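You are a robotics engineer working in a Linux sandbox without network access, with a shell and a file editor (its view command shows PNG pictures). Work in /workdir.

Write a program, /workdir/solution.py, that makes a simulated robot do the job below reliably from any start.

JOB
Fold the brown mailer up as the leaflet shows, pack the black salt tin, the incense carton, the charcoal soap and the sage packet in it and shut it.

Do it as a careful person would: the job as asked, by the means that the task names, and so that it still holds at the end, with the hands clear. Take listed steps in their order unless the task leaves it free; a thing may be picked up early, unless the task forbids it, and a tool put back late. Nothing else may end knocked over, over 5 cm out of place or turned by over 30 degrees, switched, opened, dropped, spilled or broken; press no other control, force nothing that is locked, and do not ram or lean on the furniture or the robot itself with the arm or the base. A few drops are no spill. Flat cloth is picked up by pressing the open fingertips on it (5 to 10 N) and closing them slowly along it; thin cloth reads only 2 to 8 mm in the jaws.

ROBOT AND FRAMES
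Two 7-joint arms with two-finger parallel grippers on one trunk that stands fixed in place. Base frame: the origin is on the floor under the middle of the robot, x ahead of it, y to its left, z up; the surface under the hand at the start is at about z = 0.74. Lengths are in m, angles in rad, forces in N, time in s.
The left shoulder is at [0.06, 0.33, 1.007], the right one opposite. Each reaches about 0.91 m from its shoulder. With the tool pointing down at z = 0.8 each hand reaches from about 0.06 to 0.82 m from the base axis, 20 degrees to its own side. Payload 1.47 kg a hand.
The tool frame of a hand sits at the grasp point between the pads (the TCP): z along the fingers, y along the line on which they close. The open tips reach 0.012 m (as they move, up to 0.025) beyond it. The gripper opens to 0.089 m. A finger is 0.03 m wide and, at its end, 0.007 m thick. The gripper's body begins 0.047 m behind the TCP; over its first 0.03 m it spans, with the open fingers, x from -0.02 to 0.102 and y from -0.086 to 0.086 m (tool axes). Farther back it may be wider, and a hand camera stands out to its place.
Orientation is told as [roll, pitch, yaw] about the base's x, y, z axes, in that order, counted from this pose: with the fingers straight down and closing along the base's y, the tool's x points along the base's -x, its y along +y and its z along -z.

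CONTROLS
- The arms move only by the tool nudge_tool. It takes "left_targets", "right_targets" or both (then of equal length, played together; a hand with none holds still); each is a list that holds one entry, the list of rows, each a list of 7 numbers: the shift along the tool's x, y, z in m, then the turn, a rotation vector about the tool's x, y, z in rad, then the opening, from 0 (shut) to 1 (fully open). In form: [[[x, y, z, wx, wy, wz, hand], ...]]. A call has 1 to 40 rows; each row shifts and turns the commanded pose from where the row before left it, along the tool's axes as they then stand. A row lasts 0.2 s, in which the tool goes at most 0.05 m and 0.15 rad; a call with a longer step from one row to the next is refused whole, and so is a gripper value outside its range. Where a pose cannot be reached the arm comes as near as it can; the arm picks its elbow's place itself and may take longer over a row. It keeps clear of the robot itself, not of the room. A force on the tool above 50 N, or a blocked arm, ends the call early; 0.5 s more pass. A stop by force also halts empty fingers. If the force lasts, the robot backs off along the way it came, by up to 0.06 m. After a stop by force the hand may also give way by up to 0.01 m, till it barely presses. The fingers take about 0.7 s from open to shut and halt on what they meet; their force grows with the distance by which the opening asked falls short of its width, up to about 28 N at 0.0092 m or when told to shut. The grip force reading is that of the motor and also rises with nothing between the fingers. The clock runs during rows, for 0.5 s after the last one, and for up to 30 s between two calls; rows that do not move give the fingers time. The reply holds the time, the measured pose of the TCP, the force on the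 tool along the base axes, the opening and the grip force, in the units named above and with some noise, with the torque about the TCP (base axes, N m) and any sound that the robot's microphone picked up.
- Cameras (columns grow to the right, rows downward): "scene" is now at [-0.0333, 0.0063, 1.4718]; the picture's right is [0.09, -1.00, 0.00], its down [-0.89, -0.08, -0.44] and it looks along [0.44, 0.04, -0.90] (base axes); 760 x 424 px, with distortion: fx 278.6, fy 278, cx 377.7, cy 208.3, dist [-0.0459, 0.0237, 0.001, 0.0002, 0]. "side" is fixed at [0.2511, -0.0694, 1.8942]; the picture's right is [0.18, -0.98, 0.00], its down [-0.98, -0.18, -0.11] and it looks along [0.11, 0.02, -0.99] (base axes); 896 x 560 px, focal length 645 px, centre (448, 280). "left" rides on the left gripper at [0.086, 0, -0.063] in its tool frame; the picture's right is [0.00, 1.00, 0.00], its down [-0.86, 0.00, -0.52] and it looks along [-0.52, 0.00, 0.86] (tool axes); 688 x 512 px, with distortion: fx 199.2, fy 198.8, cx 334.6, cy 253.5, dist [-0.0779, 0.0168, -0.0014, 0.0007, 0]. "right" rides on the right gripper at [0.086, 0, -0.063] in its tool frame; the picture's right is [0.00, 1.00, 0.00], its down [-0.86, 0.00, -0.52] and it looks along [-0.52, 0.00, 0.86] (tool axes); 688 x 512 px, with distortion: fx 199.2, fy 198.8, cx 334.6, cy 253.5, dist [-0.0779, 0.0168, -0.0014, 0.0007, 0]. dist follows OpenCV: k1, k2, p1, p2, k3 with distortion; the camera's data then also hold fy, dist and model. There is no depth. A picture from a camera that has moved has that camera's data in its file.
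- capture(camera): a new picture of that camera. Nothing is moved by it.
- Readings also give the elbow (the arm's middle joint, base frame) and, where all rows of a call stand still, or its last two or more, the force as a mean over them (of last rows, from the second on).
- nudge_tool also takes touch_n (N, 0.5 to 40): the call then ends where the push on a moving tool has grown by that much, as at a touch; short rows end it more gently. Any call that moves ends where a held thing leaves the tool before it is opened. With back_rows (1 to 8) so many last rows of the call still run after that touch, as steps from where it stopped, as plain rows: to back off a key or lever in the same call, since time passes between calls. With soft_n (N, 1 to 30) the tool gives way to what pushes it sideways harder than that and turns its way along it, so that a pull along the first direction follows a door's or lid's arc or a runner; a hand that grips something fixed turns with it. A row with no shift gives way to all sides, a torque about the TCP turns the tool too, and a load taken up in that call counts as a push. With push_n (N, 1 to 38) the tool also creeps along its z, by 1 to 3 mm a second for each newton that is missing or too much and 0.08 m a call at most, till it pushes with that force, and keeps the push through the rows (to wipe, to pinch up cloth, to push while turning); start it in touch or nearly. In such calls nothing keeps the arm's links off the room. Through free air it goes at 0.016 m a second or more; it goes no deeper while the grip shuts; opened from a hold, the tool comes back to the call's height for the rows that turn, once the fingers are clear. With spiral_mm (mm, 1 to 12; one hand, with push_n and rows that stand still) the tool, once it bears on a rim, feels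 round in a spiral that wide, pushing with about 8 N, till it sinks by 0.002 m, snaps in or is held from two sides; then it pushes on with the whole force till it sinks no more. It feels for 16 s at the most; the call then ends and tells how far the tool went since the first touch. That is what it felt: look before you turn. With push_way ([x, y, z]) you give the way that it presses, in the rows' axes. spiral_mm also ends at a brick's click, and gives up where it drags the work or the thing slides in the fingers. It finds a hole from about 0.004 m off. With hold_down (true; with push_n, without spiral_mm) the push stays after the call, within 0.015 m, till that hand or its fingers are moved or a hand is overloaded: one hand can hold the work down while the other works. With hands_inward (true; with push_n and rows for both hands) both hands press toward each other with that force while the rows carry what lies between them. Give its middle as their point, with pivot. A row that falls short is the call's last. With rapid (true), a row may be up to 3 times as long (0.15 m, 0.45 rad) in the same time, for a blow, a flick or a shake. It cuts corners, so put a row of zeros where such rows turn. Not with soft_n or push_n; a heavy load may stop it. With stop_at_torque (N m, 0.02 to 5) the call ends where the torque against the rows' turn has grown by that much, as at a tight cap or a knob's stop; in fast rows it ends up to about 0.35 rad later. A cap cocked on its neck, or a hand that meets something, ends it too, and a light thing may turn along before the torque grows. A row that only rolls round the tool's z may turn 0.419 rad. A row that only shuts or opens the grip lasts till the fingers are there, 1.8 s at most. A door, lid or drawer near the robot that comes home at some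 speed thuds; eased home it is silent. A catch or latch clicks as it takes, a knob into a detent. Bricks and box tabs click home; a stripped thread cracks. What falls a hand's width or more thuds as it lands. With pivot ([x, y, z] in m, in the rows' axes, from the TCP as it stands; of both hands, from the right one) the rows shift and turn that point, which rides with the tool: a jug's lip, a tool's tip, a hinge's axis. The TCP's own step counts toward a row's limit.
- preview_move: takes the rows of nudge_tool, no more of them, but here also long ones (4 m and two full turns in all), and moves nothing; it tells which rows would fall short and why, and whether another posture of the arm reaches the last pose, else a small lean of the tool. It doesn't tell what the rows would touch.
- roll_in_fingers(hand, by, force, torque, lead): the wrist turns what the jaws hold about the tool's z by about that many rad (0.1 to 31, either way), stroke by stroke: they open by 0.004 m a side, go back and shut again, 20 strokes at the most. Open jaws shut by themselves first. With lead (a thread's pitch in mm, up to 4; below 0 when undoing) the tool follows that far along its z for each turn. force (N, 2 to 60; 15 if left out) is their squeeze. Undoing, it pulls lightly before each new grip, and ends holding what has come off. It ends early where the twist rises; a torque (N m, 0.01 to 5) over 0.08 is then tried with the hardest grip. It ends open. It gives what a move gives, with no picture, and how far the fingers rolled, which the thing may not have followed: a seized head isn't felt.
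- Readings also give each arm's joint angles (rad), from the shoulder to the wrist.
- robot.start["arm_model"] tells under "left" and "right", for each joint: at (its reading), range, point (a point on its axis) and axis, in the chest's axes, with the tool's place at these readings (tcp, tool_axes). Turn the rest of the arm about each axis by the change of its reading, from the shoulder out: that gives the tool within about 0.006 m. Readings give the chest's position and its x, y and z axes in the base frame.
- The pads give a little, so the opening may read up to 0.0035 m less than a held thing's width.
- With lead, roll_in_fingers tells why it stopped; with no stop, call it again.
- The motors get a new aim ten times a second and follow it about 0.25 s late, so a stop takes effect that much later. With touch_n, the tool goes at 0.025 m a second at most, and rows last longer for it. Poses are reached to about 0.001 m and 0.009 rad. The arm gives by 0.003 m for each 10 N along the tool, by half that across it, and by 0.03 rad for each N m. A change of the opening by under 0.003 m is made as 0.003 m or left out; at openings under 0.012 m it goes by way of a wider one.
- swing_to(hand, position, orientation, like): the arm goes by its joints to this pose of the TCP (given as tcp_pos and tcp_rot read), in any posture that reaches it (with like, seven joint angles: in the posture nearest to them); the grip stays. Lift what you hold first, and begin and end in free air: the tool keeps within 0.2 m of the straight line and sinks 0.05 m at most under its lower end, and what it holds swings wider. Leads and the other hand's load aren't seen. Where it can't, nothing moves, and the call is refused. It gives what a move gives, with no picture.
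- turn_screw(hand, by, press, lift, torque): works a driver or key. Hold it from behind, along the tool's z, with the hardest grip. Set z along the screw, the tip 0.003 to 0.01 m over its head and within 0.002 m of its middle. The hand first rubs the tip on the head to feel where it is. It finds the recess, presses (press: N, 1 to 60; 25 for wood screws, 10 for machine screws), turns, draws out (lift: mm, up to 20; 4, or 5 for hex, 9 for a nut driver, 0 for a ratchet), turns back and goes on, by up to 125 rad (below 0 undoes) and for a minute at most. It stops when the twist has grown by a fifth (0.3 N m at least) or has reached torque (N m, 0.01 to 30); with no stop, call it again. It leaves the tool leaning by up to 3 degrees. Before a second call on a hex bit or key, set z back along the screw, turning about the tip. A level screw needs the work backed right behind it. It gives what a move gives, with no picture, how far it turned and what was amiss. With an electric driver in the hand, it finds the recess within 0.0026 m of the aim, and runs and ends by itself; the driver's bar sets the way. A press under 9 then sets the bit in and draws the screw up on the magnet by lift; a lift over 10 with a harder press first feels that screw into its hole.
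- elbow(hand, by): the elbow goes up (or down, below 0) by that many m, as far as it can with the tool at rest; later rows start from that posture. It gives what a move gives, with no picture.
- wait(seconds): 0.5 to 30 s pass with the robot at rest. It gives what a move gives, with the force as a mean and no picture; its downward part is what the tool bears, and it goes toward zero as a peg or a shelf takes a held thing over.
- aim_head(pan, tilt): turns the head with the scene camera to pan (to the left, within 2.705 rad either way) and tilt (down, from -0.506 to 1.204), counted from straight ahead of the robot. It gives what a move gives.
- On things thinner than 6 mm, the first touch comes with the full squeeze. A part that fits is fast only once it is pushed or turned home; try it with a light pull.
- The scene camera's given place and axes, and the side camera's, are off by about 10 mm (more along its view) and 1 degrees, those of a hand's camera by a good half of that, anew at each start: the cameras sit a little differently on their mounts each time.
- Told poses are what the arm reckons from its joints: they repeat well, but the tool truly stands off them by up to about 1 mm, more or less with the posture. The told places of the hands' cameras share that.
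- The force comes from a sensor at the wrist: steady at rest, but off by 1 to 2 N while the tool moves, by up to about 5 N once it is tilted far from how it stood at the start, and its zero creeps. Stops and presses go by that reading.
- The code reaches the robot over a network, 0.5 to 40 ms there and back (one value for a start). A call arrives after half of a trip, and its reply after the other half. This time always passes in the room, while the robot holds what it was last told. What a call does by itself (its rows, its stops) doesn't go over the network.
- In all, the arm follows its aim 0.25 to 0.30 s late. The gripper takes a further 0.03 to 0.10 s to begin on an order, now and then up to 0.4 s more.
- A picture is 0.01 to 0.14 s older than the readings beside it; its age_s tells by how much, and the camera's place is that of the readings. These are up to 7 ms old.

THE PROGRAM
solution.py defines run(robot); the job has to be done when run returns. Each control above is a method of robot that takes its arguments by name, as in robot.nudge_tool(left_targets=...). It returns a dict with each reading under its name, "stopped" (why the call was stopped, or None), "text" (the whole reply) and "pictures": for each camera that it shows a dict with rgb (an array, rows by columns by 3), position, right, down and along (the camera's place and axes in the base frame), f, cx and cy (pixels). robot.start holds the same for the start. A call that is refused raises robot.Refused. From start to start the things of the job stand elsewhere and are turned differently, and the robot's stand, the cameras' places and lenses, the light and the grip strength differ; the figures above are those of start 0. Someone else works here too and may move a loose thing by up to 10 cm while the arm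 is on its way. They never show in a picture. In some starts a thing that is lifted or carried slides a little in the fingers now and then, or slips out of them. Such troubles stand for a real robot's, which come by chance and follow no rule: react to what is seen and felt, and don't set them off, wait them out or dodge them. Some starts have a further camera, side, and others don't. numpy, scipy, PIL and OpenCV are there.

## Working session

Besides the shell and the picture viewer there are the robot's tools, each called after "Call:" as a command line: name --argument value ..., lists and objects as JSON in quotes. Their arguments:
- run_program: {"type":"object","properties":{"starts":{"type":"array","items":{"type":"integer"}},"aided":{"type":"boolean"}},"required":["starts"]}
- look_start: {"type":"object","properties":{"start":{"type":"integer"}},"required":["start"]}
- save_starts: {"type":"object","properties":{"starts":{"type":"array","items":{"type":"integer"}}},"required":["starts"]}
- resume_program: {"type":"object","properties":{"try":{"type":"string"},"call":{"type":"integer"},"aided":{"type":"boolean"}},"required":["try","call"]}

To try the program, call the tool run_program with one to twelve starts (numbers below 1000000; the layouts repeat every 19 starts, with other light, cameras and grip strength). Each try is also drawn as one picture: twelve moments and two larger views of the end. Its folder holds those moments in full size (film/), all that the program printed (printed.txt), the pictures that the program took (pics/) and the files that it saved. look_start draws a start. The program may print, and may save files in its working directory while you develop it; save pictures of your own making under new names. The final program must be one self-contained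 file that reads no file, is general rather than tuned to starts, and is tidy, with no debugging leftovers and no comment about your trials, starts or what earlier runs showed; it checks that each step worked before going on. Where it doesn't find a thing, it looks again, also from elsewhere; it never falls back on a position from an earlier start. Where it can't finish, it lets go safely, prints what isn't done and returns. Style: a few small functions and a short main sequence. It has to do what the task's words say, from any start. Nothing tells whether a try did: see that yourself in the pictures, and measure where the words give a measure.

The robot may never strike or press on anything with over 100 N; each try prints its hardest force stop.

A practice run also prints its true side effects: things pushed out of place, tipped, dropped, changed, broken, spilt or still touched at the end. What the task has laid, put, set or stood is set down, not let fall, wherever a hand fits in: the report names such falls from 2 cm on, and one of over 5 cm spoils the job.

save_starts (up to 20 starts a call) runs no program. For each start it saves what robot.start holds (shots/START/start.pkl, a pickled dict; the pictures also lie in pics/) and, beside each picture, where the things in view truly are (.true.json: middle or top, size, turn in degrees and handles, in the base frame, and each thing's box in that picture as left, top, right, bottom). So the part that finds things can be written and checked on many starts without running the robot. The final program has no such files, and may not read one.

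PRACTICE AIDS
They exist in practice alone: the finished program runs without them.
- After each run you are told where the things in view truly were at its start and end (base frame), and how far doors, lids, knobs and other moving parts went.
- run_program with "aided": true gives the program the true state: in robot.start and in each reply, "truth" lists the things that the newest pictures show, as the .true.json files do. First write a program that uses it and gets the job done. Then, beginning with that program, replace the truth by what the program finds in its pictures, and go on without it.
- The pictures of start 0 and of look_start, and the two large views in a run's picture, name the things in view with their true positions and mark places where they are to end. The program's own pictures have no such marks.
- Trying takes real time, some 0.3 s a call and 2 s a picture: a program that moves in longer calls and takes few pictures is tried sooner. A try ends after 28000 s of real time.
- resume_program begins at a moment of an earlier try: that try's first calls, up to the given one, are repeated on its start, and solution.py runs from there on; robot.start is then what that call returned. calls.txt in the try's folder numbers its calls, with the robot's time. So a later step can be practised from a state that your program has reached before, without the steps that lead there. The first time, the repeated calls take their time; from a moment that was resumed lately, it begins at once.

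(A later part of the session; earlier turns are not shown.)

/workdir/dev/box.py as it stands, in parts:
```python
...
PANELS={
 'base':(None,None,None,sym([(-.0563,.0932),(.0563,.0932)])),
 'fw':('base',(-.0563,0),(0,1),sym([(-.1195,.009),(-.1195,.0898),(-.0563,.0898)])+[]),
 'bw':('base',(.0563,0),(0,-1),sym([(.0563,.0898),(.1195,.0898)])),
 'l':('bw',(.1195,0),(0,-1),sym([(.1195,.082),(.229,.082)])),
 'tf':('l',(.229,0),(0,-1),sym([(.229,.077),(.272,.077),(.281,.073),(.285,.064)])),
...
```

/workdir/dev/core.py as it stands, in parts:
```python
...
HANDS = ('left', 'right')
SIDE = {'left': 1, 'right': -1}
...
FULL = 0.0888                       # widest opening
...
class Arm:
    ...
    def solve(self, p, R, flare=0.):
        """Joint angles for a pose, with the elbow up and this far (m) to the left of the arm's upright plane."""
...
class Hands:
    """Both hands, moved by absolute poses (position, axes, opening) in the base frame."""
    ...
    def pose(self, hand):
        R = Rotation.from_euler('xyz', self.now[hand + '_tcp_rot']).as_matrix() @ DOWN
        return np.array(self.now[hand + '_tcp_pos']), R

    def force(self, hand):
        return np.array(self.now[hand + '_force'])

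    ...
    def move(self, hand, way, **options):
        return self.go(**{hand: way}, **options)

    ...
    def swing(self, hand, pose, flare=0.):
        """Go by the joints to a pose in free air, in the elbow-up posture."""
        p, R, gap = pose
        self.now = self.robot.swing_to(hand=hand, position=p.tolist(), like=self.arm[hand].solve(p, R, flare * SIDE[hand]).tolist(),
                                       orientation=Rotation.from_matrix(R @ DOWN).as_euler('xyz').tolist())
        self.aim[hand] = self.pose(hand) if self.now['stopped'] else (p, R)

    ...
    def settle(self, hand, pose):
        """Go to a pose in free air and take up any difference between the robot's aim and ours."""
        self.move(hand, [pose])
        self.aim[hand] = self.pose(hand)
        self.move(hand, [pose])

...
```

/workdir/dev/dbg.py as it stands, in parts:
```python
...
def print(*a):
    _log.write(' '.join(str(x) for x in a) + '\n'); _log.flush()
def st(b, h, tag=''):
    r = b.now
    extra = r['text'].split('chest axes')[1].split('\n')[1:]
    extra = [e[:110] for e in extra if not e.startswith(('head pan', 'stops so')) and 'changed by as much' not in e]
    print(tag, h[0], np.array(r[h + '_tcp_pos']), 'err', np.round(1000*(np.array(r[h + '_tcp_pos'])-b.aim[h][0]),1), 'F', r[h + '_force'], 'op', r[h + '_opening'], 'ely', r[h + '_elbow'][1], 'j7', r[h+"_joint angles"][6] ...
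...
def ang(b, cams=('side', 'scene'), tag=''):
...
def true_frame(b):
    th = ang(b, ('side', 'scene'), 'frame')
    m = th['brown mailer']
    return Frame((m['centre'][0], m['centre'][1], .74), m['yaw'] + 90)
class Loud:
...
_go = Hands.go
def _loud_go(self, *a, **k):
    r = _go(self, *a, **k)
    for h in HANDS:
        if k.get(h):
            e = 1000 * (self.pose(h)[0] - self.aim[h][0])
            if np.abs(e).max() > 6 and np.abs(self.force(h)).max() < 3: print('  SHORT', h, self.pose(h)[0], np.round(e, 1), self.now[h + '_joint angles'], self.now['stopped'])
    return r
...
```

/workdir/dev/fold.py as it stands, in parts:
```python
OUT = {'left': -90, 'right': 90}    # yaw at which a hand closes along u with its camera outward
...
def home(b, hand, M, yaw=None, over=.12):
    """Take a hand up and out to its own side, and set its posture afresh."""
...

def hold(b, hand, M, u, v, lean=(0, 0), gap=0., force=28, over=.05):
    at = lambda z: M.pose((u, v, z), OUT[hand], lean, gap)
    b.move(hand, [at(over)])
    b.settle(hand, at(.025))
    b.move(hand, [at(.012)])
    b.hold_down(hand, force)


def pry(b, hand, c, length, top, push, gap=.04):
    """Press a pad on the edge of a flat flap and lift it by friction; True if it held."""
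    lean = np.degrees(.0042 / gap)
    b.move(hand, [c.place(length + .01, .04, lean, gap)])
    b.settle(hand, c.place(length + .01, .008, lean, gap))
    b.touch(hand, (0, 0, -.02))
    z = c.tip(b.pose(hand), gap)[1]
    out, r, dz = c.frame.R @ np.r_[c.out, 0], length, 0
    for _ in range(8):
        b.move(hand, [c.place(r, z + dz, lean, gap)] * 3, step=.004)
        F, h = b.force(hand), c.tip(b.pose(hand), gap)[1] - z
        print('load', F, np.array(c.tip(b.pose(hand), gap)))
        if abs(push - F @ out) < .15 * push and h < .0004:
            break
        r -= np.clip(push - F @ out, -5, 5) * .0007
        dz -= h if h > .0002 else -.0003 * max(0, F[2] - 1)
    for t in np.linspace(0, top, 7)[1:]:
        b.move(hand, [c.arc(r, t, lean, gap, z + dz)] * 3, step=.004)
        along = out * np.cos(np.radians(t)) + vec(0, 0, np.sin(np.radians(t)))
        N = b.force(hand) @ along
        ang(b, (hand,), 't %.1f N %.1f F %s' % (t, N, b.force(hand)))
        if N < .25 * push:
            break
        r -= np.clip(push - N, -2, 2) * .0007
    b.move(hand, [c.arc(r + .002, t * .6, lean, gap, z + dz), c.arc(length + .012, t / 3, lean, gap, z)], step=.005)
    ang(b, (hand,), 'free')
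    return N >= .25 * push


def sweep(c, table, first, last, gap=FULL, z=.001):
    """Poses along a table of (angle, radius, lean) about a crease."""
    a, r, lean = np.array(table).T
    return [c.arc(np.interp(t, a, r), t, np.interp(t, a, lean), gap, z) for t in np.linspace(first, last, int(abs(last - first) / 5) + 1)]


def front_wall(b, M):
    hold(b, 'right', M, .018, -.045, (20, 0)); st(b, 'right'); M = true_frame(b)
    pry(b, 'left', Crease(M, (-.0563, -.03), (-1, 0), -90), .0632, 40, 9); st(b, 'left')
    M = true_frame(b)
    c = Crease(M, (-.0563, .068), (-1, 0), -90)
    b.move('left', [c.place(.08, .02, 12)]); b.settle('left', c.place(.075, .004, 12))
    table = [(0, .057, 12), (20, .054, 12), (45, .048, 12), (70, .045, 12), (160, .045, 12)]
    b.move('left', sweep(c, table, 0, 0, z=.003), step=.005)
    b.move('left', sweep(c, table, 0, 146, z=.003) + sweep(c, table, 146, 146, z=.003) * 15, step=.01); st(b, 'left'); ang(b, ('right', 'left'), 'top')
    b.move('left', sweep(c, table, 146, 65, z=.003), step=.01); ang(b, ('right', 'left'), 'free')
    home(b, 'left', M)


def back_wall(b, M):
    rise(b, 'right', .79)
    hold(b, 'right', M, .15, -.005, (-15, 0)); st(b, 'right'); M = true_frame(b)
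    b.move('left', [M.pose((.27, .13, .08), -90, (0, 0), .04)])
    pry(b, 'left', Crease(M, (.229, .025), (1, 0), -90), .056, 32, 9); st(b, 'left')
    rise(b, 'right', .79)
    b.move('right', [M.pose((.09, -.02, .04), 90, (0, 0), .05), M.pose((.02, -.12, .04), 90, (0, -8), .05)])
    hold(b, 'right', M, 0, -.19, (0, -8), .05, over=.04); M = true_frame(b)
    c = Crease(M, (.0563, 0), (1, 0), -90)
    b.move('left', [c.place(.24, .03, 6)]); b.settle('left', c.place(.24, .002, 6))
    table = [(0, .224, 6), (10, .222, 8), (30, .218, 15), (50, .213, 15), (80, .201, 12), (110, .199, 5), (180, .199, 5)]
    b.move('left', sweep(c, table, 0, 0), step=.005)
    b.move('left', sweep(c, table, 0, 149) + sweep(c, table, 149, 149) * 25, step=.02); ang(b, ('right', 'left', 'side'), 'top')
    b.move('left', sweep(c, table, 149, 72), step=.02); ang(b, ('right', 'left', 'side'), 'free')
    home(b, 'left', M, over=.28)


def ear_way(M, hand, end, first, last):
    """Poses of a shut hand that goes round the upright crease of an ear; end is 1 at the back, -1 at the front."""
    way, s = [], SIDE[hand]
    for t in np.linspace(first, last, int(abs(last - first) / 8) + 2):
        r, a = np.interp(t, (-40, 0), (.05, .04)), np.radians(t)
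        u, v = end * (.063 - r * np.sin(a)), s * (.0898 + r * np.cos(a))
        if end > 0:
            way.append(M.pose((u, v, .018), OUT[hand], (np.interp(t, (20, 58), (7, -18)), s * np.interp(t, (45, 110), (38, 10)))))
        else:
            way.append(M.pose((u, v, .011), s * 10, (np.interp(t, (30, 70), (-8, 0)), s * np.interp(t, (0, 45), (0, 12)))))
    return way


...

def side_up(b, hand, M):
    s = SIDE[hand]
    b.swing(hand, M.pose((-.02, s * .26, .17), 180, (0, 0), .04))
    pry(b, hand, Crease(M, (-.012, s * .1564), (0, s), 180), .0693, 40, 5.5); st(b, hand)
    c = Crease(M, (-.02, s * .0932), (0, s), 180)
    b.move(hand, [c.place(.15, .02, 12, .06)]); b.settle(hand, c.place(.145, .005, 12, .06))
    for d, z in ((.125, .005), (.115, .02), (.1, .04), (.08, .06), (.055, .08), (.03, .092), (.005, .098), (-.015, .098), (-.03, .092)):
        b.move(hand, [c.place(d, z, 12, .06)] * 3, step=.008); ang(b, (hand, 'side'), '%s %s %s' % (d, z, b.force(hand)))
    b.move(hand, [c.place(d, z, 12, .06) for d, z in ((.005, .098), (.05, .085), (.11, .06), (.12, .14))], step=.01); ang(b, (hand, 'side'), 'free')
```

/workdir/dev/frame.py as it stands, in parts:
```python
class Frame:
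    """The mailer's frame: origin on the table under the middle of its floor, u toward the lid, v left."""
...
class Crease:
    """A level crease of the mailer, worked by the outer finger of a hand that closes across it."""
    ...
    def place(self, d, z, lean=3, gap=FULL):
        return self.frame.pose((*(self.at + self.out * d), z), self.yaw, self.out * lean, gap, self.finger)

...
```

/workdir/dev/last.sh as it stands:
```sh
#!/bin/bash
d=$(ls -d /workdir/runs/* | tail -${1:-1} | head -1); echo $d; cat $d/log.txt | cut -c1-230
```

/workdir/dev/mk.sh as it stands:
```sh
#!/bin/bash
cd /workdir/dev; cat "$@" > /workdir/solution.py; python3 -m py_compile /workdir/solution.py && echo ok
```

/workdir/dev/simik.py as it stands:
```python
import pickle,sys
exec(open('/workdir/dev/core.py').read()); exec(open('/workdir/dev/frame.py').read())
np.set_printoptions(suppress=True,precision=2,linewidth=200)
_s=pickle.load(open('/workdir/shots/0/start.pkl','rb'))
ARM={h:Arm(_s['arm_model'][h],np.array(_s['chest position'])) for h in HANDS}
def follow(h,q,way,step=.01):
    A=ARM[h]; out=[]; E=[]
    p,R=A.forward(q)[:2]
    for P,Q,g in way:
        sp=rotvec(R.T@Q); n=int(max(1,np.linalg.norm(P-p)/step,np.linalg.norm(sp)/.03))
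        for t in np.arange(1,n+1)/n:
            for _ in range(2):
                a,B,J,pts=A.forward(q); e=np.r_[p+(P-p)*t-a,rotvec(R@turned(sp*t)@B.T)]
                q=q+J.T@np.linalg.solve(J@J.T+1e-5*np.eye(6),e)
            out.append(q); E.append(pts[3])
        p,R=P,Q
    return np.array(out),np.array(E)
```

View /tmp/a.png

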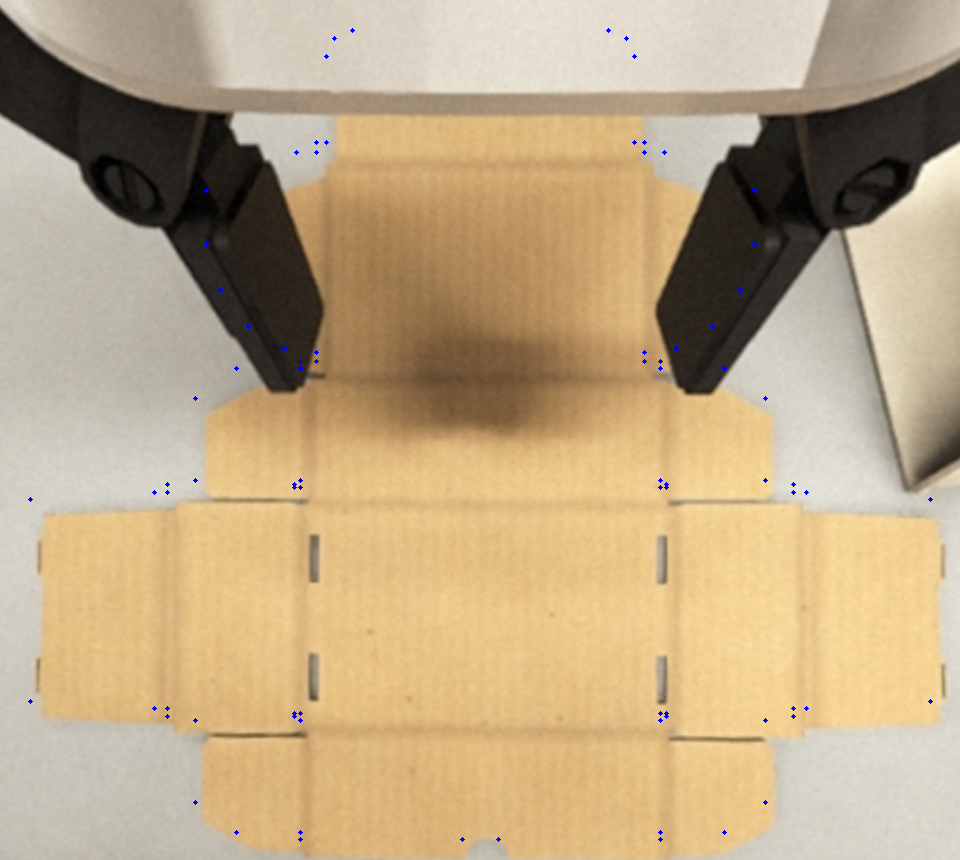

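```bash
cd /workdir; cat >> dev/box.py <<'E'
from scipy.spatial.transform import Rotation as _R
def placed(ang):
    """name -> (R, t) mapping flat coords (u,v,z about the mid plane) to the mailer frame"""
    T={}
    for n,(p,h,a,P) in PANELS.items():
        if p is None: T[n]=(np.eye(3),np.array([0,0,.0015])); continue
        Q=_R.from_rotvec(np.radians(ang.get(n,0))*np.array([*a,0.])).as_matrix(); h=np.array([*h,0.])
        R,t=T[p]; T[n]=(R@Q,t+R@(h-Q@h))
    return T
def _grid(x,y,z,step=.004):
    ax=[np.linspace(a,b,max(2,int(abs(b-a)/step)+1)) for a,b in (x,y,z)]
    G=np.stack(np.meshgrid(*ax,indexing='ij'),-1); m=np.zeros(G.shape[:3],bool); m[[0,-1]]=1; m[:,[0,-1]]=1; m[:,:,[0,-1]]=1
    return G[m]
def gripper(gap):
    e=np.sqrt(.055**2-(gap/2-.0089)**2)-.0299; g=gap/2; out={}
    for s,n in ((1,'+'),(-1,'-')):
        f=[_grid((-.009,.009),(g,g+.007),(e-.008,e),.002),_grid((-.015,.015),(g,g+.0125),(e-.038,e-.008),.003)]
        out['fing'+n]=np.vstack(f)*[1,s,1]
        k=[_grid((-.015,.015),(g,g+.022),(e-.05,e-.038)),_grid((-.015,.015),(g,g+.036),(e-.058,e-.05)),_grid((-.018,.018),(0.01,.05+gap*.42),(-.06,e-.058))]
        out['knuck'+n]=np.vstack(k)*[1,s,1]
    out['body']=np.vstack([_grid((-.02,.02),(-.05,.05),(-.077,-.047)),_grid((-.037,.037),(-.035,.035),(-.13,-.077)),_grid((-.025,.025),(-.05,.05),(-.13,-.077))])
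    out['bbox']=_grid((-.058,-.037),(-.018,.018),(-.125,-.077))
    out['cam']=np.vstack([_grid((.068,.105),(-.022,.022),(-.092,-.056)),_grid((.037,.08),(-.012,.012),(-.1,-.08))])
    a=np.linspace(0,6.28,50); out['wrist']=np.vstack([np.stack([.046*np.cos(a),.046*np.sin(a),np.full(50,z)],1) for z in np.arange(-.27,-.13,.006)])
    return out
def poly_dist(P,X):
    P=np.array(P); A=P; B=np.roll(P,-1,0); d=B-A
    t=np.clip(((X[:,None]-A)*d).sum(-1)/(d*d).sum(-1),0,1); D=np.linalg.norm(X[:,None]-A-t[...,None]*d,axis=-1).min(1)
    cr=((A[:,1]>X[:,None,1])!=(B[:,1]>X[:,None,1]))&(X[:,None,0]<A[:,0]+(X[:,None,1]-A[:,1])*d[:,0]/(d[:,1]+1e-12))
    return np.where(cr.sum(1)%2==1,0,D)
def cloud(pose):
    return {n:G@pose[1].T+pose[0] for n,G in gripper(pose[2]).items()}
def clear(pose,ang,limit=.012,skip=()):
    """pose in the mailer frame (table z=0); list of (mm, part, panel)"""
    T=placed(ang); res=[]
    for part,X in cloud(pose).items():
        if X[:,2].min()<limit: res.append((round(X[:,2].min()*1000),part,'table'))
        for n,(R,t) in T.items():
            if n in skip: continue
            L=(X-t)@R; m=np.abs(L[:,2])<limit+.002
            if not m.any(): continue
            d=np.hypot(poly_dist(PANELS[n][3],L[m,:2]),np.maximum(np.abs(L[m,2])-.0015,0)).min()
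            if d<limit: res.append((round(d*1000),part,n))
    return ' '.join('%s/%s=%d'%(p,n,d) for d,p,n in sorted(res))
def front_reach(pose,lean=.5):
    """for the leaflet: largest (u - lean*z) of the hand, by v band"""
    X=np.vstack(list(cloud(pose).values())); w=X[:,0]-lean*X[:,2]; v=np.abs(X[:,1])
    return [round(w[v>a].max()*1000) if (v>a).any() else None for a in (.14,.17,.2,.23,.26)]
E
cat > /tmp/t2.py <<'E'
exec(open('/workdir/dev/core.py').read()); exec(open('/workdir/dev/frame.py').read()); exec(open('/workdir/dev/box.py').read())
M=Frame((0,0,0),0)
def ear_angle(pose,bw):
    for e in range(-30,170,2):
        s=clear(pose,dict(bw=bw,l=6,lbe=e),.001,skip=[n for n in PANELS if n!='lbe'])
        if 'lbe' in s: last=e
    return locals().get('last')
for lu,lv in ((-20,35),(-25,30),(-30,35),(-30,25)):
  for u,v in ((.095,.135),):
    p=M.pose((u,v,.016),-90,(lu,lv))
    print(lu,lv,u,v,front_reach(p))
    for bw in (70,80): print('   ',bw,clear(p,dict(bw=bw,l=6),.025), '|', ear_angle(p,bw))
E
python3 /tmp/t2.py
```

```text
-20 35 0.095 0.135 [97, 92, 88, 88, 88]
    70 fing-/lbe=0 knuck-/lbe=5 fing-/table=9 fing+/lbe=10 cam/table=11 fing+/table=11 knuck+/lbe=12 bbox/llw=22 fing-/low=25 | 14
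    80 knuck-/lbe=2 fing-/lbe=5 bbox/llw=9 fing-/table=9 cam/table=11 fing+/table=11 fing+/lbe=17 knuck+/lbe=17 fing-/low=25 | 6
-25 30 0.095 0.135 [95, 83, 76, 76, 76]
    70 fing-/lbe=0 knuck-/lbe=3 fing+/lbe=6 knuck+/lbe=8 fing-/table=9 fing+/table=12 cam/table=19 body/llw=22 fing-/low=25 | 18
    80 knuck-/lbe=0 fing-/lbe=1 bbox/llw=6 fing-/table=9 fing+/table=12 fing+/lbe=13 knuck+/lbe=13 body/llw=17 cam/table=19 fing-/low=25 | 10
-30 35 0.095 0.135 [95, 80, 80, 80, 80]
    70 fing-/lbe=0 cam/table=4 fing+/lbe=4 knuck-/lbe=4 fing-/table=7 knuck+/lbe=7 fing+/table=11 knuck-/liw=20 cam/liw=21 knuck-/lwt=22 fing-/low=23 knuck-/low=23 knuck-/table=23 | 18
    80 fing-/lbe=0 knuck-/lbe=0 cam/table=4 fing-/table=7 fing+/lbe=10 knuck+/lbe=10 fing+/table=11 bbox/llw=18 knuck-/liw=20 cam/liw=21 knuck-/lwt=22 fing-/low=23 knuck-/low=23 knuck-/table=23 | 12
-30 25 0.095 0.135 [94, 73, 63, 63, 63]
    70 fing-/lbe=0 knuck-/lbe=1 fing+/lbe=2 knuck+/lbe=4 fing-/table=9 fing+/table=12 body/llw=18 knuck+/llw=19 fing-/low=24 | 24
    80 fing-/lbe=0 knuck-/lbe=0 knuck+/lbe=8 body/llw=9 fing+/lbe=9 fing-/table=9 fing+/table=12 bbox/llw=13 knuck+/llw=23 fing-/low=24 | 26
```

```bash
cd /workdir; cat > /tmp/t2.py <<'E'
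exec(open('/workdir/dev/simik.py').read()); exec(open('/workdir/dev/box.py').read())
M=Frame((0,0,0),0)
def ear_angle(pose,bw):
    X=cloud(pose)['fing+']; last=None
    for e in range(-30,170,2):
        R,t=placed(dict(bw=bw,lbe=e))['lbe']; L=(X-t)@R; m=np.abs(L[:,2])<.0016
        if m.any():
            d=poly_dist(PANELS['lbe'][3],L[m,:2])==0
            if d.any(): last=(e,round(L[m][d][:,1].mean()-.0898,3),round(X[m][d][:,2].mean(),3))
    return last
tab=[(.083,.165,.03,-6,32),(.083,.135,.016,-6,32),(.056,.135,.016,-6,32),(.04,.13,.016,-10,30),(.028,.118,.016,-12,22),(.022,.102,.015,-12,12),(.021,.088,.014,-12,5),(.024,.076,.014,-12,0),(.03,.07,.014,-12,0)]
for u,v,z,lu,lv in tab:
    p=M.pose((u,v,z),-90,(lu,lv),.025,1)
    print(u,v,lu,lv,front_reach(p))
    for bw in ((68,80) if u>.06 else (78,91)):
        e=ear_angle(p,bw)
        print('   ',bw,e,clear(p,dict(bw=bw,l=6,lbe=e[0] if e else 0),.012))
for mx,my in ((.37,0),(.37,.1),(.44,0),(.44,-.08)):
    M=Frame((mx,my,.74),0); way=[M.pose((-.03,.26,.2),-90)]+[M.pose((u,v,z),-90,(lu,lv),.025,1) for u,v,z,lu,lv in tab]
    Q,E=follow('left',ARM['left'].solve(*way[0][:2]),way); print(mx,my,'min',Q.min(0),'max',Q.max(0),'el',E[:,1].max().round(2),'speed',np.abs(np.diff(Q,axis=0)).max().round(2))
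E
python3 /tmp/t2.py
```

```text
0.083 0.165 -6 32 [88, 88, 88, 66, 66]
    68 None 
    80 None 
0.083 0.135 -6 32 [95, 95, 73, 73, 73]
    68 (-8, np.float64(0.048), np.float64(0.042)) fing+/lbe=0 fing-/low=5 fing-/lbe=7 fing-/table=8 fing-/lwt=10 fing+/table=11
    80 (-18, np.float64(0.05), np.float64(0.042)) fing+/lbe=0 bbox/llw=3 fing-/low=5 fing-/table=8 fing-/lwt=10 fing+/table=11 fing-/lbe=11 knuck+/lbe=11
0.056 0.135 -6 32 [68, 68, 46, 46, 46]
    78 (16, np.float64(0.048), np.float64(0.045)) fing+/lbe=0 fing-/low=5 fing+/low=8 fing-/table=8 knuck+/lbe=8 fing-/lbe=10 fing-/lwt=10 fing+/table=11
    91 (4, np.float64(0.046), np.float64(0.04)) fing+/lbe=0 bbox/llw=3 fing-/low=5 fing+/low=8 fing-/table=8 knuck+/lbe=8 fing-/lwt=10 fing+/table=11
0.04 0.13 -10 30 [46, 46, 23, 23, 23]
    78 (38, np.float64(0.046), np.float64(0.039)) fing+/lbe=0 fing-/low=3 fing-/table=6 knuck+/lbe=6 fing+/low=9 fing-/lbe=9 fing+/table=12
    91 (32, np.float64(0.036), np.float64(0.03)) fing+/lbe=0 fing-/low=3 fing-/table=6 knuck+/lbe=8 fing+/low=9 fing-/lbe=11 fing+/table=12
0.028 0.118 -12 22 [28, -1, -1, -1, -148]
    78 (66, np.float64(0.039), np.float64(0.029)) fing+/lbe=0 fing-/low=3 fing-/table=6 knuck+/lbe=6 fing-/lbe=7 knuck+/llw=9 fing+/low=10
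    91 (62, np.float64(0.035), np.float64(0.029)) fing+/lbe=0 body/llw=1 knuck+/llw=1 fing-/low=3 fing-/lbe=6 fing-/table=6 knuck+/lbe=8 fing+/low=10
0.022 0.102 -12 12 [-11, -20, -20, None, None]
    78 (94, np.float64(0.029), np.float64(0.028)) fing+/lbe=0 fing-/low=4 fing-/base=7 fing-/table=7 knuck+/lbe=7 fing+/low=10 fing-/lbe=11
    91 (94, np.float64(0.028), np.float64(0.027)) fing+/lbe=0 knuck+/llw=0 fing-/low=4 body/llw=6 knuck+/lbe=6 fing-/base=7 fing-/table=7 fing-/lbe=8 fing+/low=10
0.021 0.088 -12 5 [-28, -28, -31, None, None]
    78 (120, np.float64(0.033), np.float64(0.026)) fing+/lbe=0 knuck+/lbe=3 fing-/base=4 fing-/low=4 fing-/table=7 fing+/low=10 fing+/base=11
    91 (126, np.float64(0.029), np.float64(0.026)) fing+/lbe=0 knuck+/l=0 knuck+/lbe=0 knuck+/llw=0 fing-/base=4 fing-/low=4 fing-/table=7 body/l=8 body/llw=8 fing+/low=10 knuck+/bw=10 fing+/base=11
0.024 0.076 -12 0 [-31, -31, None, None, None]
    78 (140, np.float64(0.039), np.float64(0.024)) fing+/lbe=0 knuck+/lbe=3 fing-/base=4 fing-/table=7 fing-/low=9 fing+/base=11 knuck+/l=11 knuck+/llw=11
    91 (146, np.float64(0.036), np.float64(0.024)) fing+/lbe=0 knuck+/l=0 knuck+/lbe=0 knuck+/llw=0 fing-/base=4 body/l=5 body/llw=5 fing-/table=7 knuck+/bw=8 fing-/low=9 fing+/base=11 body/tf=12
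0.03 0.07 -12 0 [-25, -25, None, None, None]
    78 (152, np.float64(0.04), np.float64(0.024)) fing+/lbe=0 knuck+/lbe=3 fing-/base=4 knuck+/l=5 knuck+/llw=5 fing-/table=7 fing+/base=11
    91 (158, np.float64(0.038), np.float64(0.024)) body/l=0 body/llw=0 fing+/lbe=0 knuck+/l=0 knuck+/lbe=0 knuck+/llw=0 fing-/base=4 body/tf=6 knuck+/bw=6 fing-/table=7 wrist/l=10 wrist/tf=10 fing+/base=11
0.37 0 min [ 0.24 -0.64 -0.63  2.52 -0.21  0.04  0.53] max [1.35 0.19 0.   2.76 1.59 1.17 2.49] el 0.36 speed 0.29
0.37 0.1 min [-0.11 -0.67 -0.26  2.56 -0.47  0.07  0.47] max [0.42 0.14 0.44 2.89 1.36 1.18 2.45] el 0.34 speed 0.3
0.44 0 min [ 0.2  -0.38 -0.55  2.3   0.    0.13  0.65] max [1.19 0.33 0.09 2.54 1.38 1.1  2.16] el 0.34 speed 0.16
0.44 -0.08 min [ 0.37 -0.29 -0.59  2.19  0.    0.12  0.77] max [1.36 0.47 0.13 2.42 1.43 1.08 2.19] el 0.34 speed 0.15
```

```bash
cd /workdir; python3 - <<'E'
s=open('/tmp/t2.py').read()
i=s.index('tab=['); j=s.index('\n',i)
s=s[:i]+'tab=[(.086,.175,.045,-12,35),(.086,.137,.021,-12,35),(.056,.137,.021,-14,35),(.04,.131,.021,-16,32),(.028,.118,.021,-17,20),(.022,.102,.02,-17,8),(.021,.088,.019,-15,0),(.023,.078,.018,-12,-3)]'+s[j:]
s=s.replace("(e,round(L[m][d][:,1].mean()-.0898,3),round(X[m][d][:,2].mean(),3))","(e,round(float(L[m][d][:,1].mean()-.0898),3),round(float(X[m][d][:,2].mean()),3))").replace(',.012))',',.01))')
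open('/tmp/t2.py','w').write(s)
E
python3 /tmp/t2.py
```

```text
0.086 0.175 -12 35 [78, 78, 78, 72, 60]
    68 None 
    80 None 
0.086 0.137 -12 35 [90, 90, 76, 72, 72]
    68 (-10, 0.048, 0.041) fing+/lbe=0 fing-/lbe=6 fing-/low=7 fing-/lwt=10 fing-/table=10
    80 (-20, 0.049, 0.042) fing+/lbe=0 fing-/low=7 fing-/lwt=10 fing-/table=10
0.056 0.137 -14 35 [57, 57, 43, 41, 41]
    78 (20, 0.051, 0.048) fing+/lbe=0 fing-/low=6 fing-/lbe=7 fing-/lwt=9 fing-/table=9
    91 (8, 0.049, 0.046) fing+/lbe=0 fing-/low=6 fing-/lwt=9 fing-/table=9
0.04 0.131 -16 32 [40, 37, 19, 19, 19]
    78 (40, 0.047, 0.041) fing+/lbe=0 fing-/low=5 fing-/lbe=7 fing-/table=8
    91 (32, 0.039, 0.037) fing+/lbe=0 fing-/low=5 fing-/table=8
0.028 0.118 -17 20 [18, -11, -11, -11, -199]
    78 (66, 0.042, 0.037) fing+/lbe=0 fing-/lbe=6 fing-/low=6 knuck+/lbe=7 fing-/table=9
    91 (64, 0.035, 0.033) fing+/lbe=0 knuck+/llw=0 fing-/lbe=4 fing-/low=6 body/llw=7 fing-/table=9
0.022 0.102 -17 8 [-33, -33, -33, None, None]
    78 (94, 0.036, 0.033) fing+/lbe=0 knuck+/lbe=4 fing-/low=6 fing-/base=9 fing-/lbe=9 fing-/table=9
    91 (96, 0.026, 0.033) fing+/lbe=0 knuck+/llw=0 knuck+/lbe=5 fing-/low=6 fing-/lbe=8 fing-/base=9 fing-/table=9
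0.021 0.088 -15 0 [-41, -41, None, None, None]
    78 (120, 0.036, 0.031) fing+/lbe=0 knuck+/lbe=2 fing-/base=8 fing-/low=8
    91 (126, 0.03, 0.031) fing+/lbe=0 knuck+/l=0 knuck+/llw=0 knuck+/lbe=1 fing-/base=8 fing-/low=8
0.023 0.078 -12 -3 [-36, -37, None, None, None]
    78 (136, 0.039, 0.028) fing+/lbe=0 knuck+/lbe=1 fing-/base=8
    91 (142, 0.036, 0.031) fing+/lbe=0 knuck+/l=0 knuck+/lbe=0 knuck+/llw=0 body/l=5 body/llw=5 fing-/base=8
0.37 0 min [ 0.24 -0.64 -1.24  2.55 -0.   -0.07  0.24] max [2.09 0.38 0.   2.8  1.92 1.17 2.02] el 0.37 speed 0.56
0.37 0.1 min [-0.64 -0.67 -0.38  2.6  -0.26 -0.06  0.23] max [0.59 0.13 1.13 2.96 1.64 1.18 2.33] el 0.35 speed 0.68
0.44 0 min [ 0.2  -0.38 -0.83  2.34  0.    0.01  0.36] max [1.5  0.38 0.06 2.59 1.68 1.1  2.05] el 0.34 speed 0.22
0.44 -0.08 min [ 0.4  -0.29 -0.8   2.19  0.    0.01  0.42] max [1.59 0.54 0.11 2.47 1.8  1.08 2.1 ] el 0.34 speed 0.21
```

```bash
cd /workdir; python3 - <<'E'
s=open('dev/fold.py').read()
i=s.index('def ear_way('); j=s.index('def side_up')
s=s[:i]+'''def back_ear(b, hand, M):
    """Reach in from the side, under the lid's wing, and draw the ear round with the far finger."""
    s = SIDE[hand]
    way = [M.pose((u, s * v, z), OUT[hand], (back, s * out), .025, s) for u, v, z, back, out in (
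        (.07, .2, .1, -12, 35), (.086, .175, .045, -12, 35), (.086, .135, .021, -12, 35), (.056, .135, .021, -12, 35), (.04, .13, .02, -12, 32),
        (.028, .118, .019, -10, 20), (.022, .102, .017, -10, 8), (.021, .088, .016, -10, 0), (.023, .077, .016, -10, -3))]
    b.move(hand, way[:1])
    b.settle(hand, way[1])
    b.move(hand, way[2:] + way[-1:] * 12 + way[-2:-5:-1], step=.008); st(b, hand); ang(b, ('left', 'right', 'side'), 'free')
    b.move(hand, [M.pose((.02, s * .15, .03), OUT[hand], (-10, s * 20), .025, s), M.pose((0, s * .18, .1), OUT[hand], (-5, s * 10), .025, s)])
    home(b, hand, M)


def front_ear(b, hand, M):
    """Push the ear round with shut fingers, low down so that the wall isn't tipped over."""
    s = SIDE[hand]

    def at(deg, z=.011):
        r, a = np.interp(deg, (-40, 0), (.05, .04)), np.radians(deg)
        return M.pose((r * np.sin(a) - .063, s * (.0898 + r * np.cos(a)), z), s * 10,
                      (np.interp(deg, (30, 70), (-8, 0)), s * np.interp(deg, (0, 45), (0, 12))))

    b.swing(hand, at(-40, .18))
    b.settle(hand, at(-40, .07))
    b.move(hand, [at(t) for t in [*range(-40, 106, 8), *[106] * 12, *range(100, 30, -8)]], step=.012); st(b, hand); ang(b, ('left', 'right', 'side'), 'free')
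    home(b, hand, M)


'''+s[j:]
open('dev/fold.py','w').write(s)
s=open('dev/dbg.py').read()
s=s.replace("    r = _go(self, *a, **k)\n","    r = _go(self, *a, **k)\n    if r and 'limit' in self.now['stopped']: raise RuntimeError(self.now['stopped'])\n")
open('dev/dbg.py','w').write(s)
E
cat > dev/e13.py <<'E'
def run(robot):
    b = Hands(Loud(robot)); M = Frame((.398, .009, .74), 0)
    for h in HANDS: b.swing(h, M.pose((-.03, SIDE[h] * .26, .2), OUT[h], (0, 0), FULL))
    M = true_frame(b)
    front_wall(b, M)
    back_wall(b, true_frame(b))
    print('calls', b.robot.n)
    M = true_frame(b)
    back_ear(b, 'left', M); front_ear(b, 'left', M)
    home(b, 'right', M)
    M = true_frame(b)
    hold(b, 'left', M, 0, .19, (0, 8), .05, over=.04); M = true_frame(b)
    back_ear(b, 'right', M); front_ear(b, 'right', M)
    home(b, 'left', M)
    print('calls', b.robot.n)
    M = true_frame(b)
    hold(b, 'right', M, -.003, -.06, over=.1); M = true_frame(b)
    print('calls', b.robot.n)
    side_up(b, 'left', M)
    print('calls', b.robot.n)
E
dev/mk.sh core.py dbg.py frame.py fold.py e13.py
```

```text
ok
```

Call:
run_program --starts '[9]' --aided true

```text
start 9: the program ran to its end; ended at 297 s after 245 calls; force stops 0; side effects: order box is still touched; picture: runs/030_start9/film.png
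truly, at the start (base frame, m): brown mailer middle [0.398, 0.009, 0.741], turned -92.0 degrees; black salt tin middle [0.326, 0.359, 0.749], turned -58.0 degrees; brown mailer inside top [0.402, 0.009, 0.743], turned -92.0 degrees; incense carton middle [0.258, 0.19, 0.749], turned 6.0 degrees; charcoal soap middle [0.264, -0.26, 0.749], turned 136.0 degrees; sage packet middle [0.381, -0.389, 0.749], turned 146.0 degrees; leaflet middle [0.625, -0.392, 0.873], turned -91.0 degrees; brown mailer left outer wall middle [0.402, 0.134, 0.741], turned to -0.0 degrees (shut 90.0, open 0.0); brown mailer left back ear middle [0.489, 0.121, 0.741], turned to 0.0 degrees (shut 90.0, open 0.0); brown mailer left wall top middle [0.404, 0.169, 0.741], turned to 0.0 degrees (shut 90.0, open 0.0); brown mailer left inner wall middle [0.405, 0.203, 0.741], turned to 0.0 degrees (shut 90.0, open 0.0); brown mailer right lid wing middle [0.569, -0.103, 0.741], turned to 0.0 degrees (shut 90.0, open 0.0); brown mailer right back ear middle [0.48, -0.109, 0.741], turned to 0.0 degrees (shut 90.0, open 0.0); brown mailer left front ear middle [0.315, 0.127, 0.741], turned to -0.0 degrees (shut 90.0, open 0.0); brown mailer back wall middle [0.486, 0.006, 0.741], turned to -0.0 degrees (shut 90.0, open 0.0); brown mailer left lid wing middle [0.576, 0.108, 0.741], turned to 0.0 degrees (shut 90.0, open 0.0)
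truly, at the end (base frame, m): brown mailer middle [0.396, 0.004, 0.741], turned -93.0 degrees; black salt tin middle [0.326, 0.359, 0.749], turned -58.0 degrees; brown mailer inside top [0.4, 0.003, 0.743], turned -93.0 degrees; incense carton middle [0.258, 0.19, 0.749], turned 6.0 degrees; charcoal soap middle [0.264, -0.26, 0.749], turned 136.0 degrees; sage packet middle [0.381, -0.389, 0.749], turned 146.0 degrees; brown mailer right back ear middle [0.436, -0.096, 0.778], turned to 72.5 degrees (shut 90.0, open 0.0); brown mailer right outer wall middle [0.39, -0.121, 0.742], turned to 0.0 degrees (shut 90.0, open 0.0); brown mailer back wall middle [0.464, 0.0, 0.771], turned to 68.9 degrees (shut 90.0, open 0.0); brown mailer left inner wall middle [0.403, 0.157, 0.822], turned to 1.4 degrees (shut 90.0, open 0.0); brown mailer right front ear middle [0.304, -0.107, 0.744], turned to 1.2 degrees (shut 90.0, open 0.0); brown mailer front wall middle [0.308, 0.008, 0.744], turned to 3.9 degrees (shut 90.0, open 0.0); brown mailer right wall top middle [0.389, -0.156, 0.742], turned to -0.2 degrees (shut 90.0, open 0.0); brown mailer left wall top middle [0.402, 0.14, 0.792], turned to 9.8 degrees (shut 90.0, open 0.0); brown mailer right inner wall middle [0.387, -0.19, 0.742], turned to 0.2 degrees (shut 90.0, open 0.0); brown mailer right lid wing middle [0.487, -0.106, 0.853], turned to -1.3 degrees (shut 90.0, open 0.0)
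truly, parts that move: brown mailer left outer wall turns from 90 (shut) to 0 (open) degrees: -0 at the start, -0 to 96.9 on the way, 96.9 at the end; brown mailer left back ear turns from 90 (shut) to 0 (open) degrees: 0 at the start, -1.2 to 108.9 on the way, 108.9 at the end; brown mailer left wall top turns from 90 (shut) to 0 (open) degrees: 0 at the start, -0.2 to 24.8 on the way, 9.8 at the end; brown mailer left inner wall turns from 90 (shut) to 0 (open) degrees: 0 at the start, 0 to 15 on the way, 1.4 at the end; brown mailer right lid wing turns from 90 (shut) to 0 (open) degrees: 0 at the start, -1.3 to 0.1 on the way, -1.3 at the end; brown mailer right back ear turns from 90 (shut) to 0 (open) degrees: 0 at the start, -3.2 to 103.9 on the way, 72.5 at the end; brown mailer left front ear turns from 90 (shut) to 0 (open) degrees: -0 at the start, -0 to 1.4 on the way, 1.3 at the end; brown mailer back wall turns from 90 (shut) to 0 (open) degrees: -0 at the start, -0 to 77.5 on the way, 68.9 at the end
```

```bash
cd /workdir; dev/last.sh | grep -v '^load'
```

```text
/workdir/runs/030_start9
frame M [0.398, 0.009, 0.741] -92.0 0 
 r [ 0.4229 -0.0368  0.766 ] err [0. 0. 0.] F [-0.8, 0.0, 27.9] op 0.0 ely -0.246 j7 2.107
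frame M [0.398, 0.009, 0.741] -92.0 0 
t 6.7 N 8.4 F [-8.6 -0.2 -0.8] M [0.398, 0.009, 0.741] -92.0 0 fw=4.3
t 13.3 N 8.8 F [-9.4 -0.3 -1.4] M [0.398, 0.009, 0.741] -92.0 0 fw=9.3
t 20.0 N 7.8 F [-9.   0.8 -2.1] M [0.398, 0.009, 0.741] -92.0 0 fw=14.8
t 26.7 N 0.0 F [-0.1  0.1 -0.2] M [0.399, 0.009, 0.741] -92.0 0 fw=2.4
free M [0.399, 0.009, 0.741] -92.0 0 fw=2.4
 l [ 0.284  -0.0171  0.7777] err [ 0.2 -0.1 -0.2] F [-0.1, 0.2, -0.1] op 0.04 ely 0.2629 j7 2.897
frame M [0.399, 0.009, 0.741] -92.0 0 fw=2.4
 l [0.4232 0.0769 0.7895] err [-0.1  0.7  0.3] F [-0.3, 0.3, -0.3] op 0.0883 ely 0.288 j7 2.594
top M [0.402, 0.009, 0.741] -93.0 0 fw=3.9
free M [0.402, 0.009, 0.741] -93.0 0 fw=3.9
frame M [0.402, 0.009, 0.741] -93.0 0 fw=3.9
  SHORT right [ 0.417  -0.0409  0.7743] [ -5.9  -4.1 -15.8] [0.415, 0.464, 0.19, 2.005, 0.148, 0.962, 2.103] None
 r [ 0.5457 -0.0021  0.7663] err [0. 0. 0.] F [0.4, -0.7, 26.9] op 0.0 ely -0.204 j7 2.548
frame M [0.402, 0.01, 0.742] -93.0 0 
t 5.3 N 9.7 F [ 9.7 -1.4 -0.1] M [0.402, 0.009, 0.742] -93.0 0 tf=4.1
t 10.7 N 8.6 F [ 8.8 -1.6 -0.4] M [0.402, 0.009, 0.742] -93.0 0 tf=8.6
t 16.0 N 9.1 F [ 9.7 -1.6 -0.9] M [0.402, 0.009, 0.742] -93.0 0 tf=12.7
t 21.3 N 8.9 F [ 9.8 -0.6 -0.6] M [0.402, 0.009, 0.742] -93.0 0 tf=17.2
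t 26.7 N 8.4 F [ 9.3 -0.4  0.2] M [0.402, 0.009, 0.742] -93.0 0 tf=22.8
t 32.0 N 7.9 F [8.5 0.1 1.4] M [0.402, 0.009, 0.742] -93.0 0 tf=28.2
free M [0.402, 0.009, 0.742] -93.0 0 tf=10.7
 l [0.6817 0.0203 0.7776] err [ 0.3 -0.1 -1.7] F [-0.3, 0.0, 0.4] op 0.04 ely 0.206 j7 1.972
  SHORT right [ 0.539  -0.0071  0.7684] [ -6.7  -5.  -21.7] [0.689, 0.541, -0.073, 1.99, -0.314, 0.424, 2.524] None
frame M [0.397, 0.007, 0.742] -93.0 0 fw=3.9 tf=10.7
top M [0.395, 0.007, 0.741] -93.0 0 bw=137 fw=3.9 l=15.8 rbe=-3.2 rfe=0.7 tf=12.9
free M [0.395, 0.007, 0.742] -93.0 0 bw=77.5 fw=4 l=4.9 rbe=-1.2 rfe=0.7 tf=11
calls 113
frame M [0.395, 0.007, 0.742] -93.0 0 bw=77.5 fw=3.9 l=4.9 rbe=-1.2 rfe=0.7
 l [0.4135 0.1325 0.7804] err [0.5 0.1 0.4] F [-0.1, 0.9, -0.3] op 0.0248 ely 0.2852 j7 0.942
free M [0.395, 0.007, 0.742] -93.0 0 bw=71.9 fw=4 lbe=73.3 llw=-1 rbe=-1.2
 l [0.3598 0.1349 0.7753] err [ 0.5 -0.4  0.4] F [0.0, 0.5, -0.2] op 0.0 ely 0.301 j7 -2.852
free M [0.395, 0.007, 0.742] -93.0 0 bw=71.9 fw=4 lbe=73.3 rbe=-1.2 rfe=1.4
  #138 nudge: stopped in row 2 (right hand): the held thing left the tool; the commanded pose is now the measured one
frame M [0.395, 0.006, 0.741] -93.0 0 bw=71.9 lbe=73.3 llw=-1 rbe=-1.2
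frame M [0.396, 0.006, 0.742] -93.0 0 bw=72.1 fw=3.9 lbe=73.3 llw=-1 l=4.1
 r [ 0.4006 -0.1207  0.7815] err [-0.2 -0.1  1.5] F [0.5, 0.0, 0.0] op 0.0248 ely -0.2769 j7 0.997
free M [0.396, 0.006, 0.742] -93.0 0 bw=72.5 fw=4 lbe=73.3 rbe=72.6 rfe=1.3 rlw=-1.3
 r [ 0.3484 -0.1192  0.7747] err [ 1.3 -1.4 -0.2] F [0.0, 0.1, 0.4] op 0.0 ely -0.299 j7 -2.548
free M [0.396, 0.006, 0.742] -93.0 0 bw=72.5 fw=4 lbe=73.3 lfe=1.4 rbe=72.6 rfe=1.3
  #176 nudge: stopped in row 2 (left hand): the held thing left the tool; the commanded pose is now the measured one
calls 179
frame M [0.395, 0.007, 0.742] -93.0 0 bw=72.5 lbe=73.3 llw=-1 rbe=72.6 rlw=-1.3
frame M [0.396, 0.007, 0.741] -93.0 0 bw=72.4 fw=3.9 lbe=73.2 l=3.8 rbe=72.6 rfe=1.3 rlw=-1.3
calls 191
t 6.7 N 5.5 F [0.5 5.5 0.2] M [0.396, 0.007, 0.741] -93.0 0 bw=72.4 fw=3.9 lbe=73.2 liw=2.2 low=1 lwt=2.3 rbe=72.6 rfe=1.3
t 13.3 N 5.7 F [0.4 5.8 0.4] M [0.396, 0.007, 0.741] -93.0 0 bw=72.4 fw=3.9 lbe=73.2 liw=5.2 low=1.4 lwt=5.3 rbe=72.6 rfe=1.3
t 20.0 N 5.5 F [0.1 5.6 0.8] M [0.396, 0.007, 0.741] -93.0 0 bw=72.4 fw=3.9 lbe=73.2 liw=7.2 low=2.8 lwt=7.3 rbe=72.6 rfe=1.3
t 26.7 N 6.2 F [-0.2  6.4  1.2] M [0.396, 0.007, 0.741] -93.0 0 bw=72.4 fw=3.9 lbe=73.2 liw=10.6 low=2.9 lwt=10.7 rbe=72.6 rfe=1.3
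t 33.3 N 6.0 F [0.4 6.1 1.6] M [0.396, 0.007, 0.741] -93.0 0 bw=72.4 fw=3.9 lbe=73.2 liw=13.6 low=3.1 lwt=13.7 rbe=72.6 rfe=1.3
t 40.0 N 5.1 F [0.2 5.2 1.7] M [0.396, 0.007, 0.741] -93.0 0 bw=72.4 fw=3.9 lbe=73.2 liw=15 low=2.6 lwt=20.4 rbe=72.6 rfe=1.3
free M [0.396, 0.007, 0.741] -93.0 0 bw=72.4 fw=3.9 lbe=73.2 liw=0.4 lwt=5.5 rbe=72.6 rfe=1.3
 l [0.3954 0.2257 0.7845] err [-0.   0.2 -0.8] F [0.0, 0.3, 0.0] op 0.0396 ely 0.317 j7 0.014
0.125 0.005 [ 1.1 13.   1.2] M [0.396, 0.006, 0.741] -93.0 0 bw=72.4 fw=3.9 lfe=1.3 liw=0.3 lwt=5.7 rbe=72.6 rfe=1.2
0.115 0.02 [0.  4.7 1.2] M [0.396, 0.004, 0.741] -93.0 0 bw=72.3 fw=3.9 lfe=1.3 liw=13 lwt=19.6 rbe=72.5 rfe=1.2
0.1 0.04 [0.3 2.8 0.6] M [0.396, 0.004, 0.741] -93.0 0 bw=72.3 fw=3.9 lbe=73.2 liw=12.3 low=14.8 lwt=20.5 rbe=72.5 rfe=1.2
0.08 0.06 [0.7 1.7 0. ] M [0.396, 0.004, 0.741] -93.0 0 bw=72.3 fw=3.9 lbe=73.2 liw=12.5 low=26.1 lwt=24.8 rbe=72.5 rfe=1.2
0.055 0.08 [ 0.2  1.2 -0.3] M [0.396, 0.004, 0.741] -93.0 0 bw=72.3 fw=3.9 lbe=73.2 liw=9 low=44.7 lwt=20.5 rbe=72.5 rfe=1.2
0.03 0.092 [-0.1  1.4 -0.1] M [0.396, 0.004, 0.741] -93.0 0 bw=70.2 fw=3.9 lbe=77.8 liw=5.7 low=62.6 lwt=16.6 rbe=72.5 rfe=1.2
0.005 0.098 [0.3 1.4 0.6] M [0.396, 0.004, 0.741] -93.0 0 bw=70 fw=3.9 lbe=84.6 liw=5.4 low=77.9 lwt=16 rbe=72.5 rfe=1.2
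-0.015 0.098 [0.1 1.3 0.3] M [0.396, 0.004, 0.741] -93.0 0 bw=70 fw=3.9 lbe=90.2 liw=5.1 low=89.9 lwt=15.8 rbe=72.5 rfe=1.2
-0.03 0.092 [-0.3  2.2  0.6] M [0.396, 0.004, 0.741] -93.0 0 bw=69.4 fw=3.9 lbe=108.9 liw=7.5 low=96.9 lwt=20.3 rbe=72.5 rfe=1.2
free M [0.396, 0.004, 0.741] -93.0 0 bw=68.9 fw=3.9 liw=1.4 lwt=9.8 rbe=72.5 rfe=1.2 rlw=-1.3
calls 245
```

```bash
cd /workdir; python3 - <<'E'
s=open('dev/fold.py').read()
s=s.replace("def pry(b, hand, c, length, top, push, gap=.04):","def pry_once(b, hand, c, length, top, push, gap=.04):")
s=s.replace("for t in np.linspace(0, top, 7)[1:]:","for t in np.linspace(0, top, int(top / 6) + 1)[1:]:")
s=s.replace("def sweep(",'''def pry(b, hand, c, length, top, push):
    for _ in range(4):
        if pry_once(b, hand, c, length, top, push):
            return
    raise RuntimeError('pry')


def sweep(''')
s=s.replace("force=28","force=35").replace(".0632, 40, 9)",".0632, 40, 11.5)").replace(".056, 32, 9)",".056, 32, 11.5)")
i=s.index('def side_up')
s=s[:i]+'''def side_up(b, hand, M):
    s = SIDE[hand]
    b.swing(hand, M.pose((-.02, s * .26, .17), 180, (0, 0), .04))
    pry(b, hand, Crease(M, (-.012, s * .1564), (0, s), 180), .0693, 55, 6); st(b, hand)
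    c = Crease(M, (-.02, s * .0932), (0, s), 180)
    b.move(hand, [c.place(.15, .02, 12, .06)]); b.settle(hand, c.place(.142, .003, 12, .06))
    way = [c.place(d, z, 12, .06) for d, z in ((.128, .003), (.122, .013), (.114, .024), (.1, .04), (.08, .06), (.055, .08), (.03, .092), (.005, .098), (-.02, .097))]
    b.move(hand, way + way[-1:] * 10, step=.008); ang(b, (hand, 'side'), b.force(hand))
    b.move(hand, [c.place(d, z, 12, .06) for d, z in ((.005, .098), (.05, .085), (.12, .06), (.13, .16))], step=.01); ang(b, (hand, 'side'), 'free')


def roll_in(b, hand, M):
    s = SIDE[hand]
    at = lambda d, z, gap, yaw=0: M.pose((-.008, s * (.0932 + d), z), s * yaw, (0, 0), gap, -s)
    b.swing(hand, at(.135, .18, .03, 40))
    b.settle(hand, at(.135, .06, .03, 40))
    b.move(hand, [at(.08, .082, .03, 30), at(.04, .102, .035, 15)], step=.01)
    for d, z, gap in ((.01, .112, .04), (-.015, .112, .04), (-.03, .104, .045), (-.038, .09, .045), (-.038, .076, .045), (-.036, .062, .044), (-.036, .05, .04), (-.036, .037, .039),
                      (-.03, .027, .033), (-.02, .025, .023), (-.012, .025, .015), (-.006, .025, .006)):
        b.move(hand, [at(d, z, gap)] * 3, step=.005); ang(b, ('left', 'right', 'side'), '%s %s %s %s' % (d, z, b.force(hand), b.now[hand + '_opening']))
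    b.move(hand, [at(-.014, .025, .022)] * 3); ang(b, ('left', 'right', 'side'), 'open')
    b.move(hand, [at(-.014, .12, .022)], step=.01); ang(b, ('left', 'right', 'side'), 'free')
'''
open('dev/fold.py','w').write(s)
s=open('dev/e13.py').read()
s+='''    roll_in(b, 'left', true_frame(b))
    print('calls', b.robot.n)
'''
open('dev/e13.py','w').write(s)
E
dev/mk.sh core.py dbg.py frame.py fold.py e13.py
```

```text
ok
```

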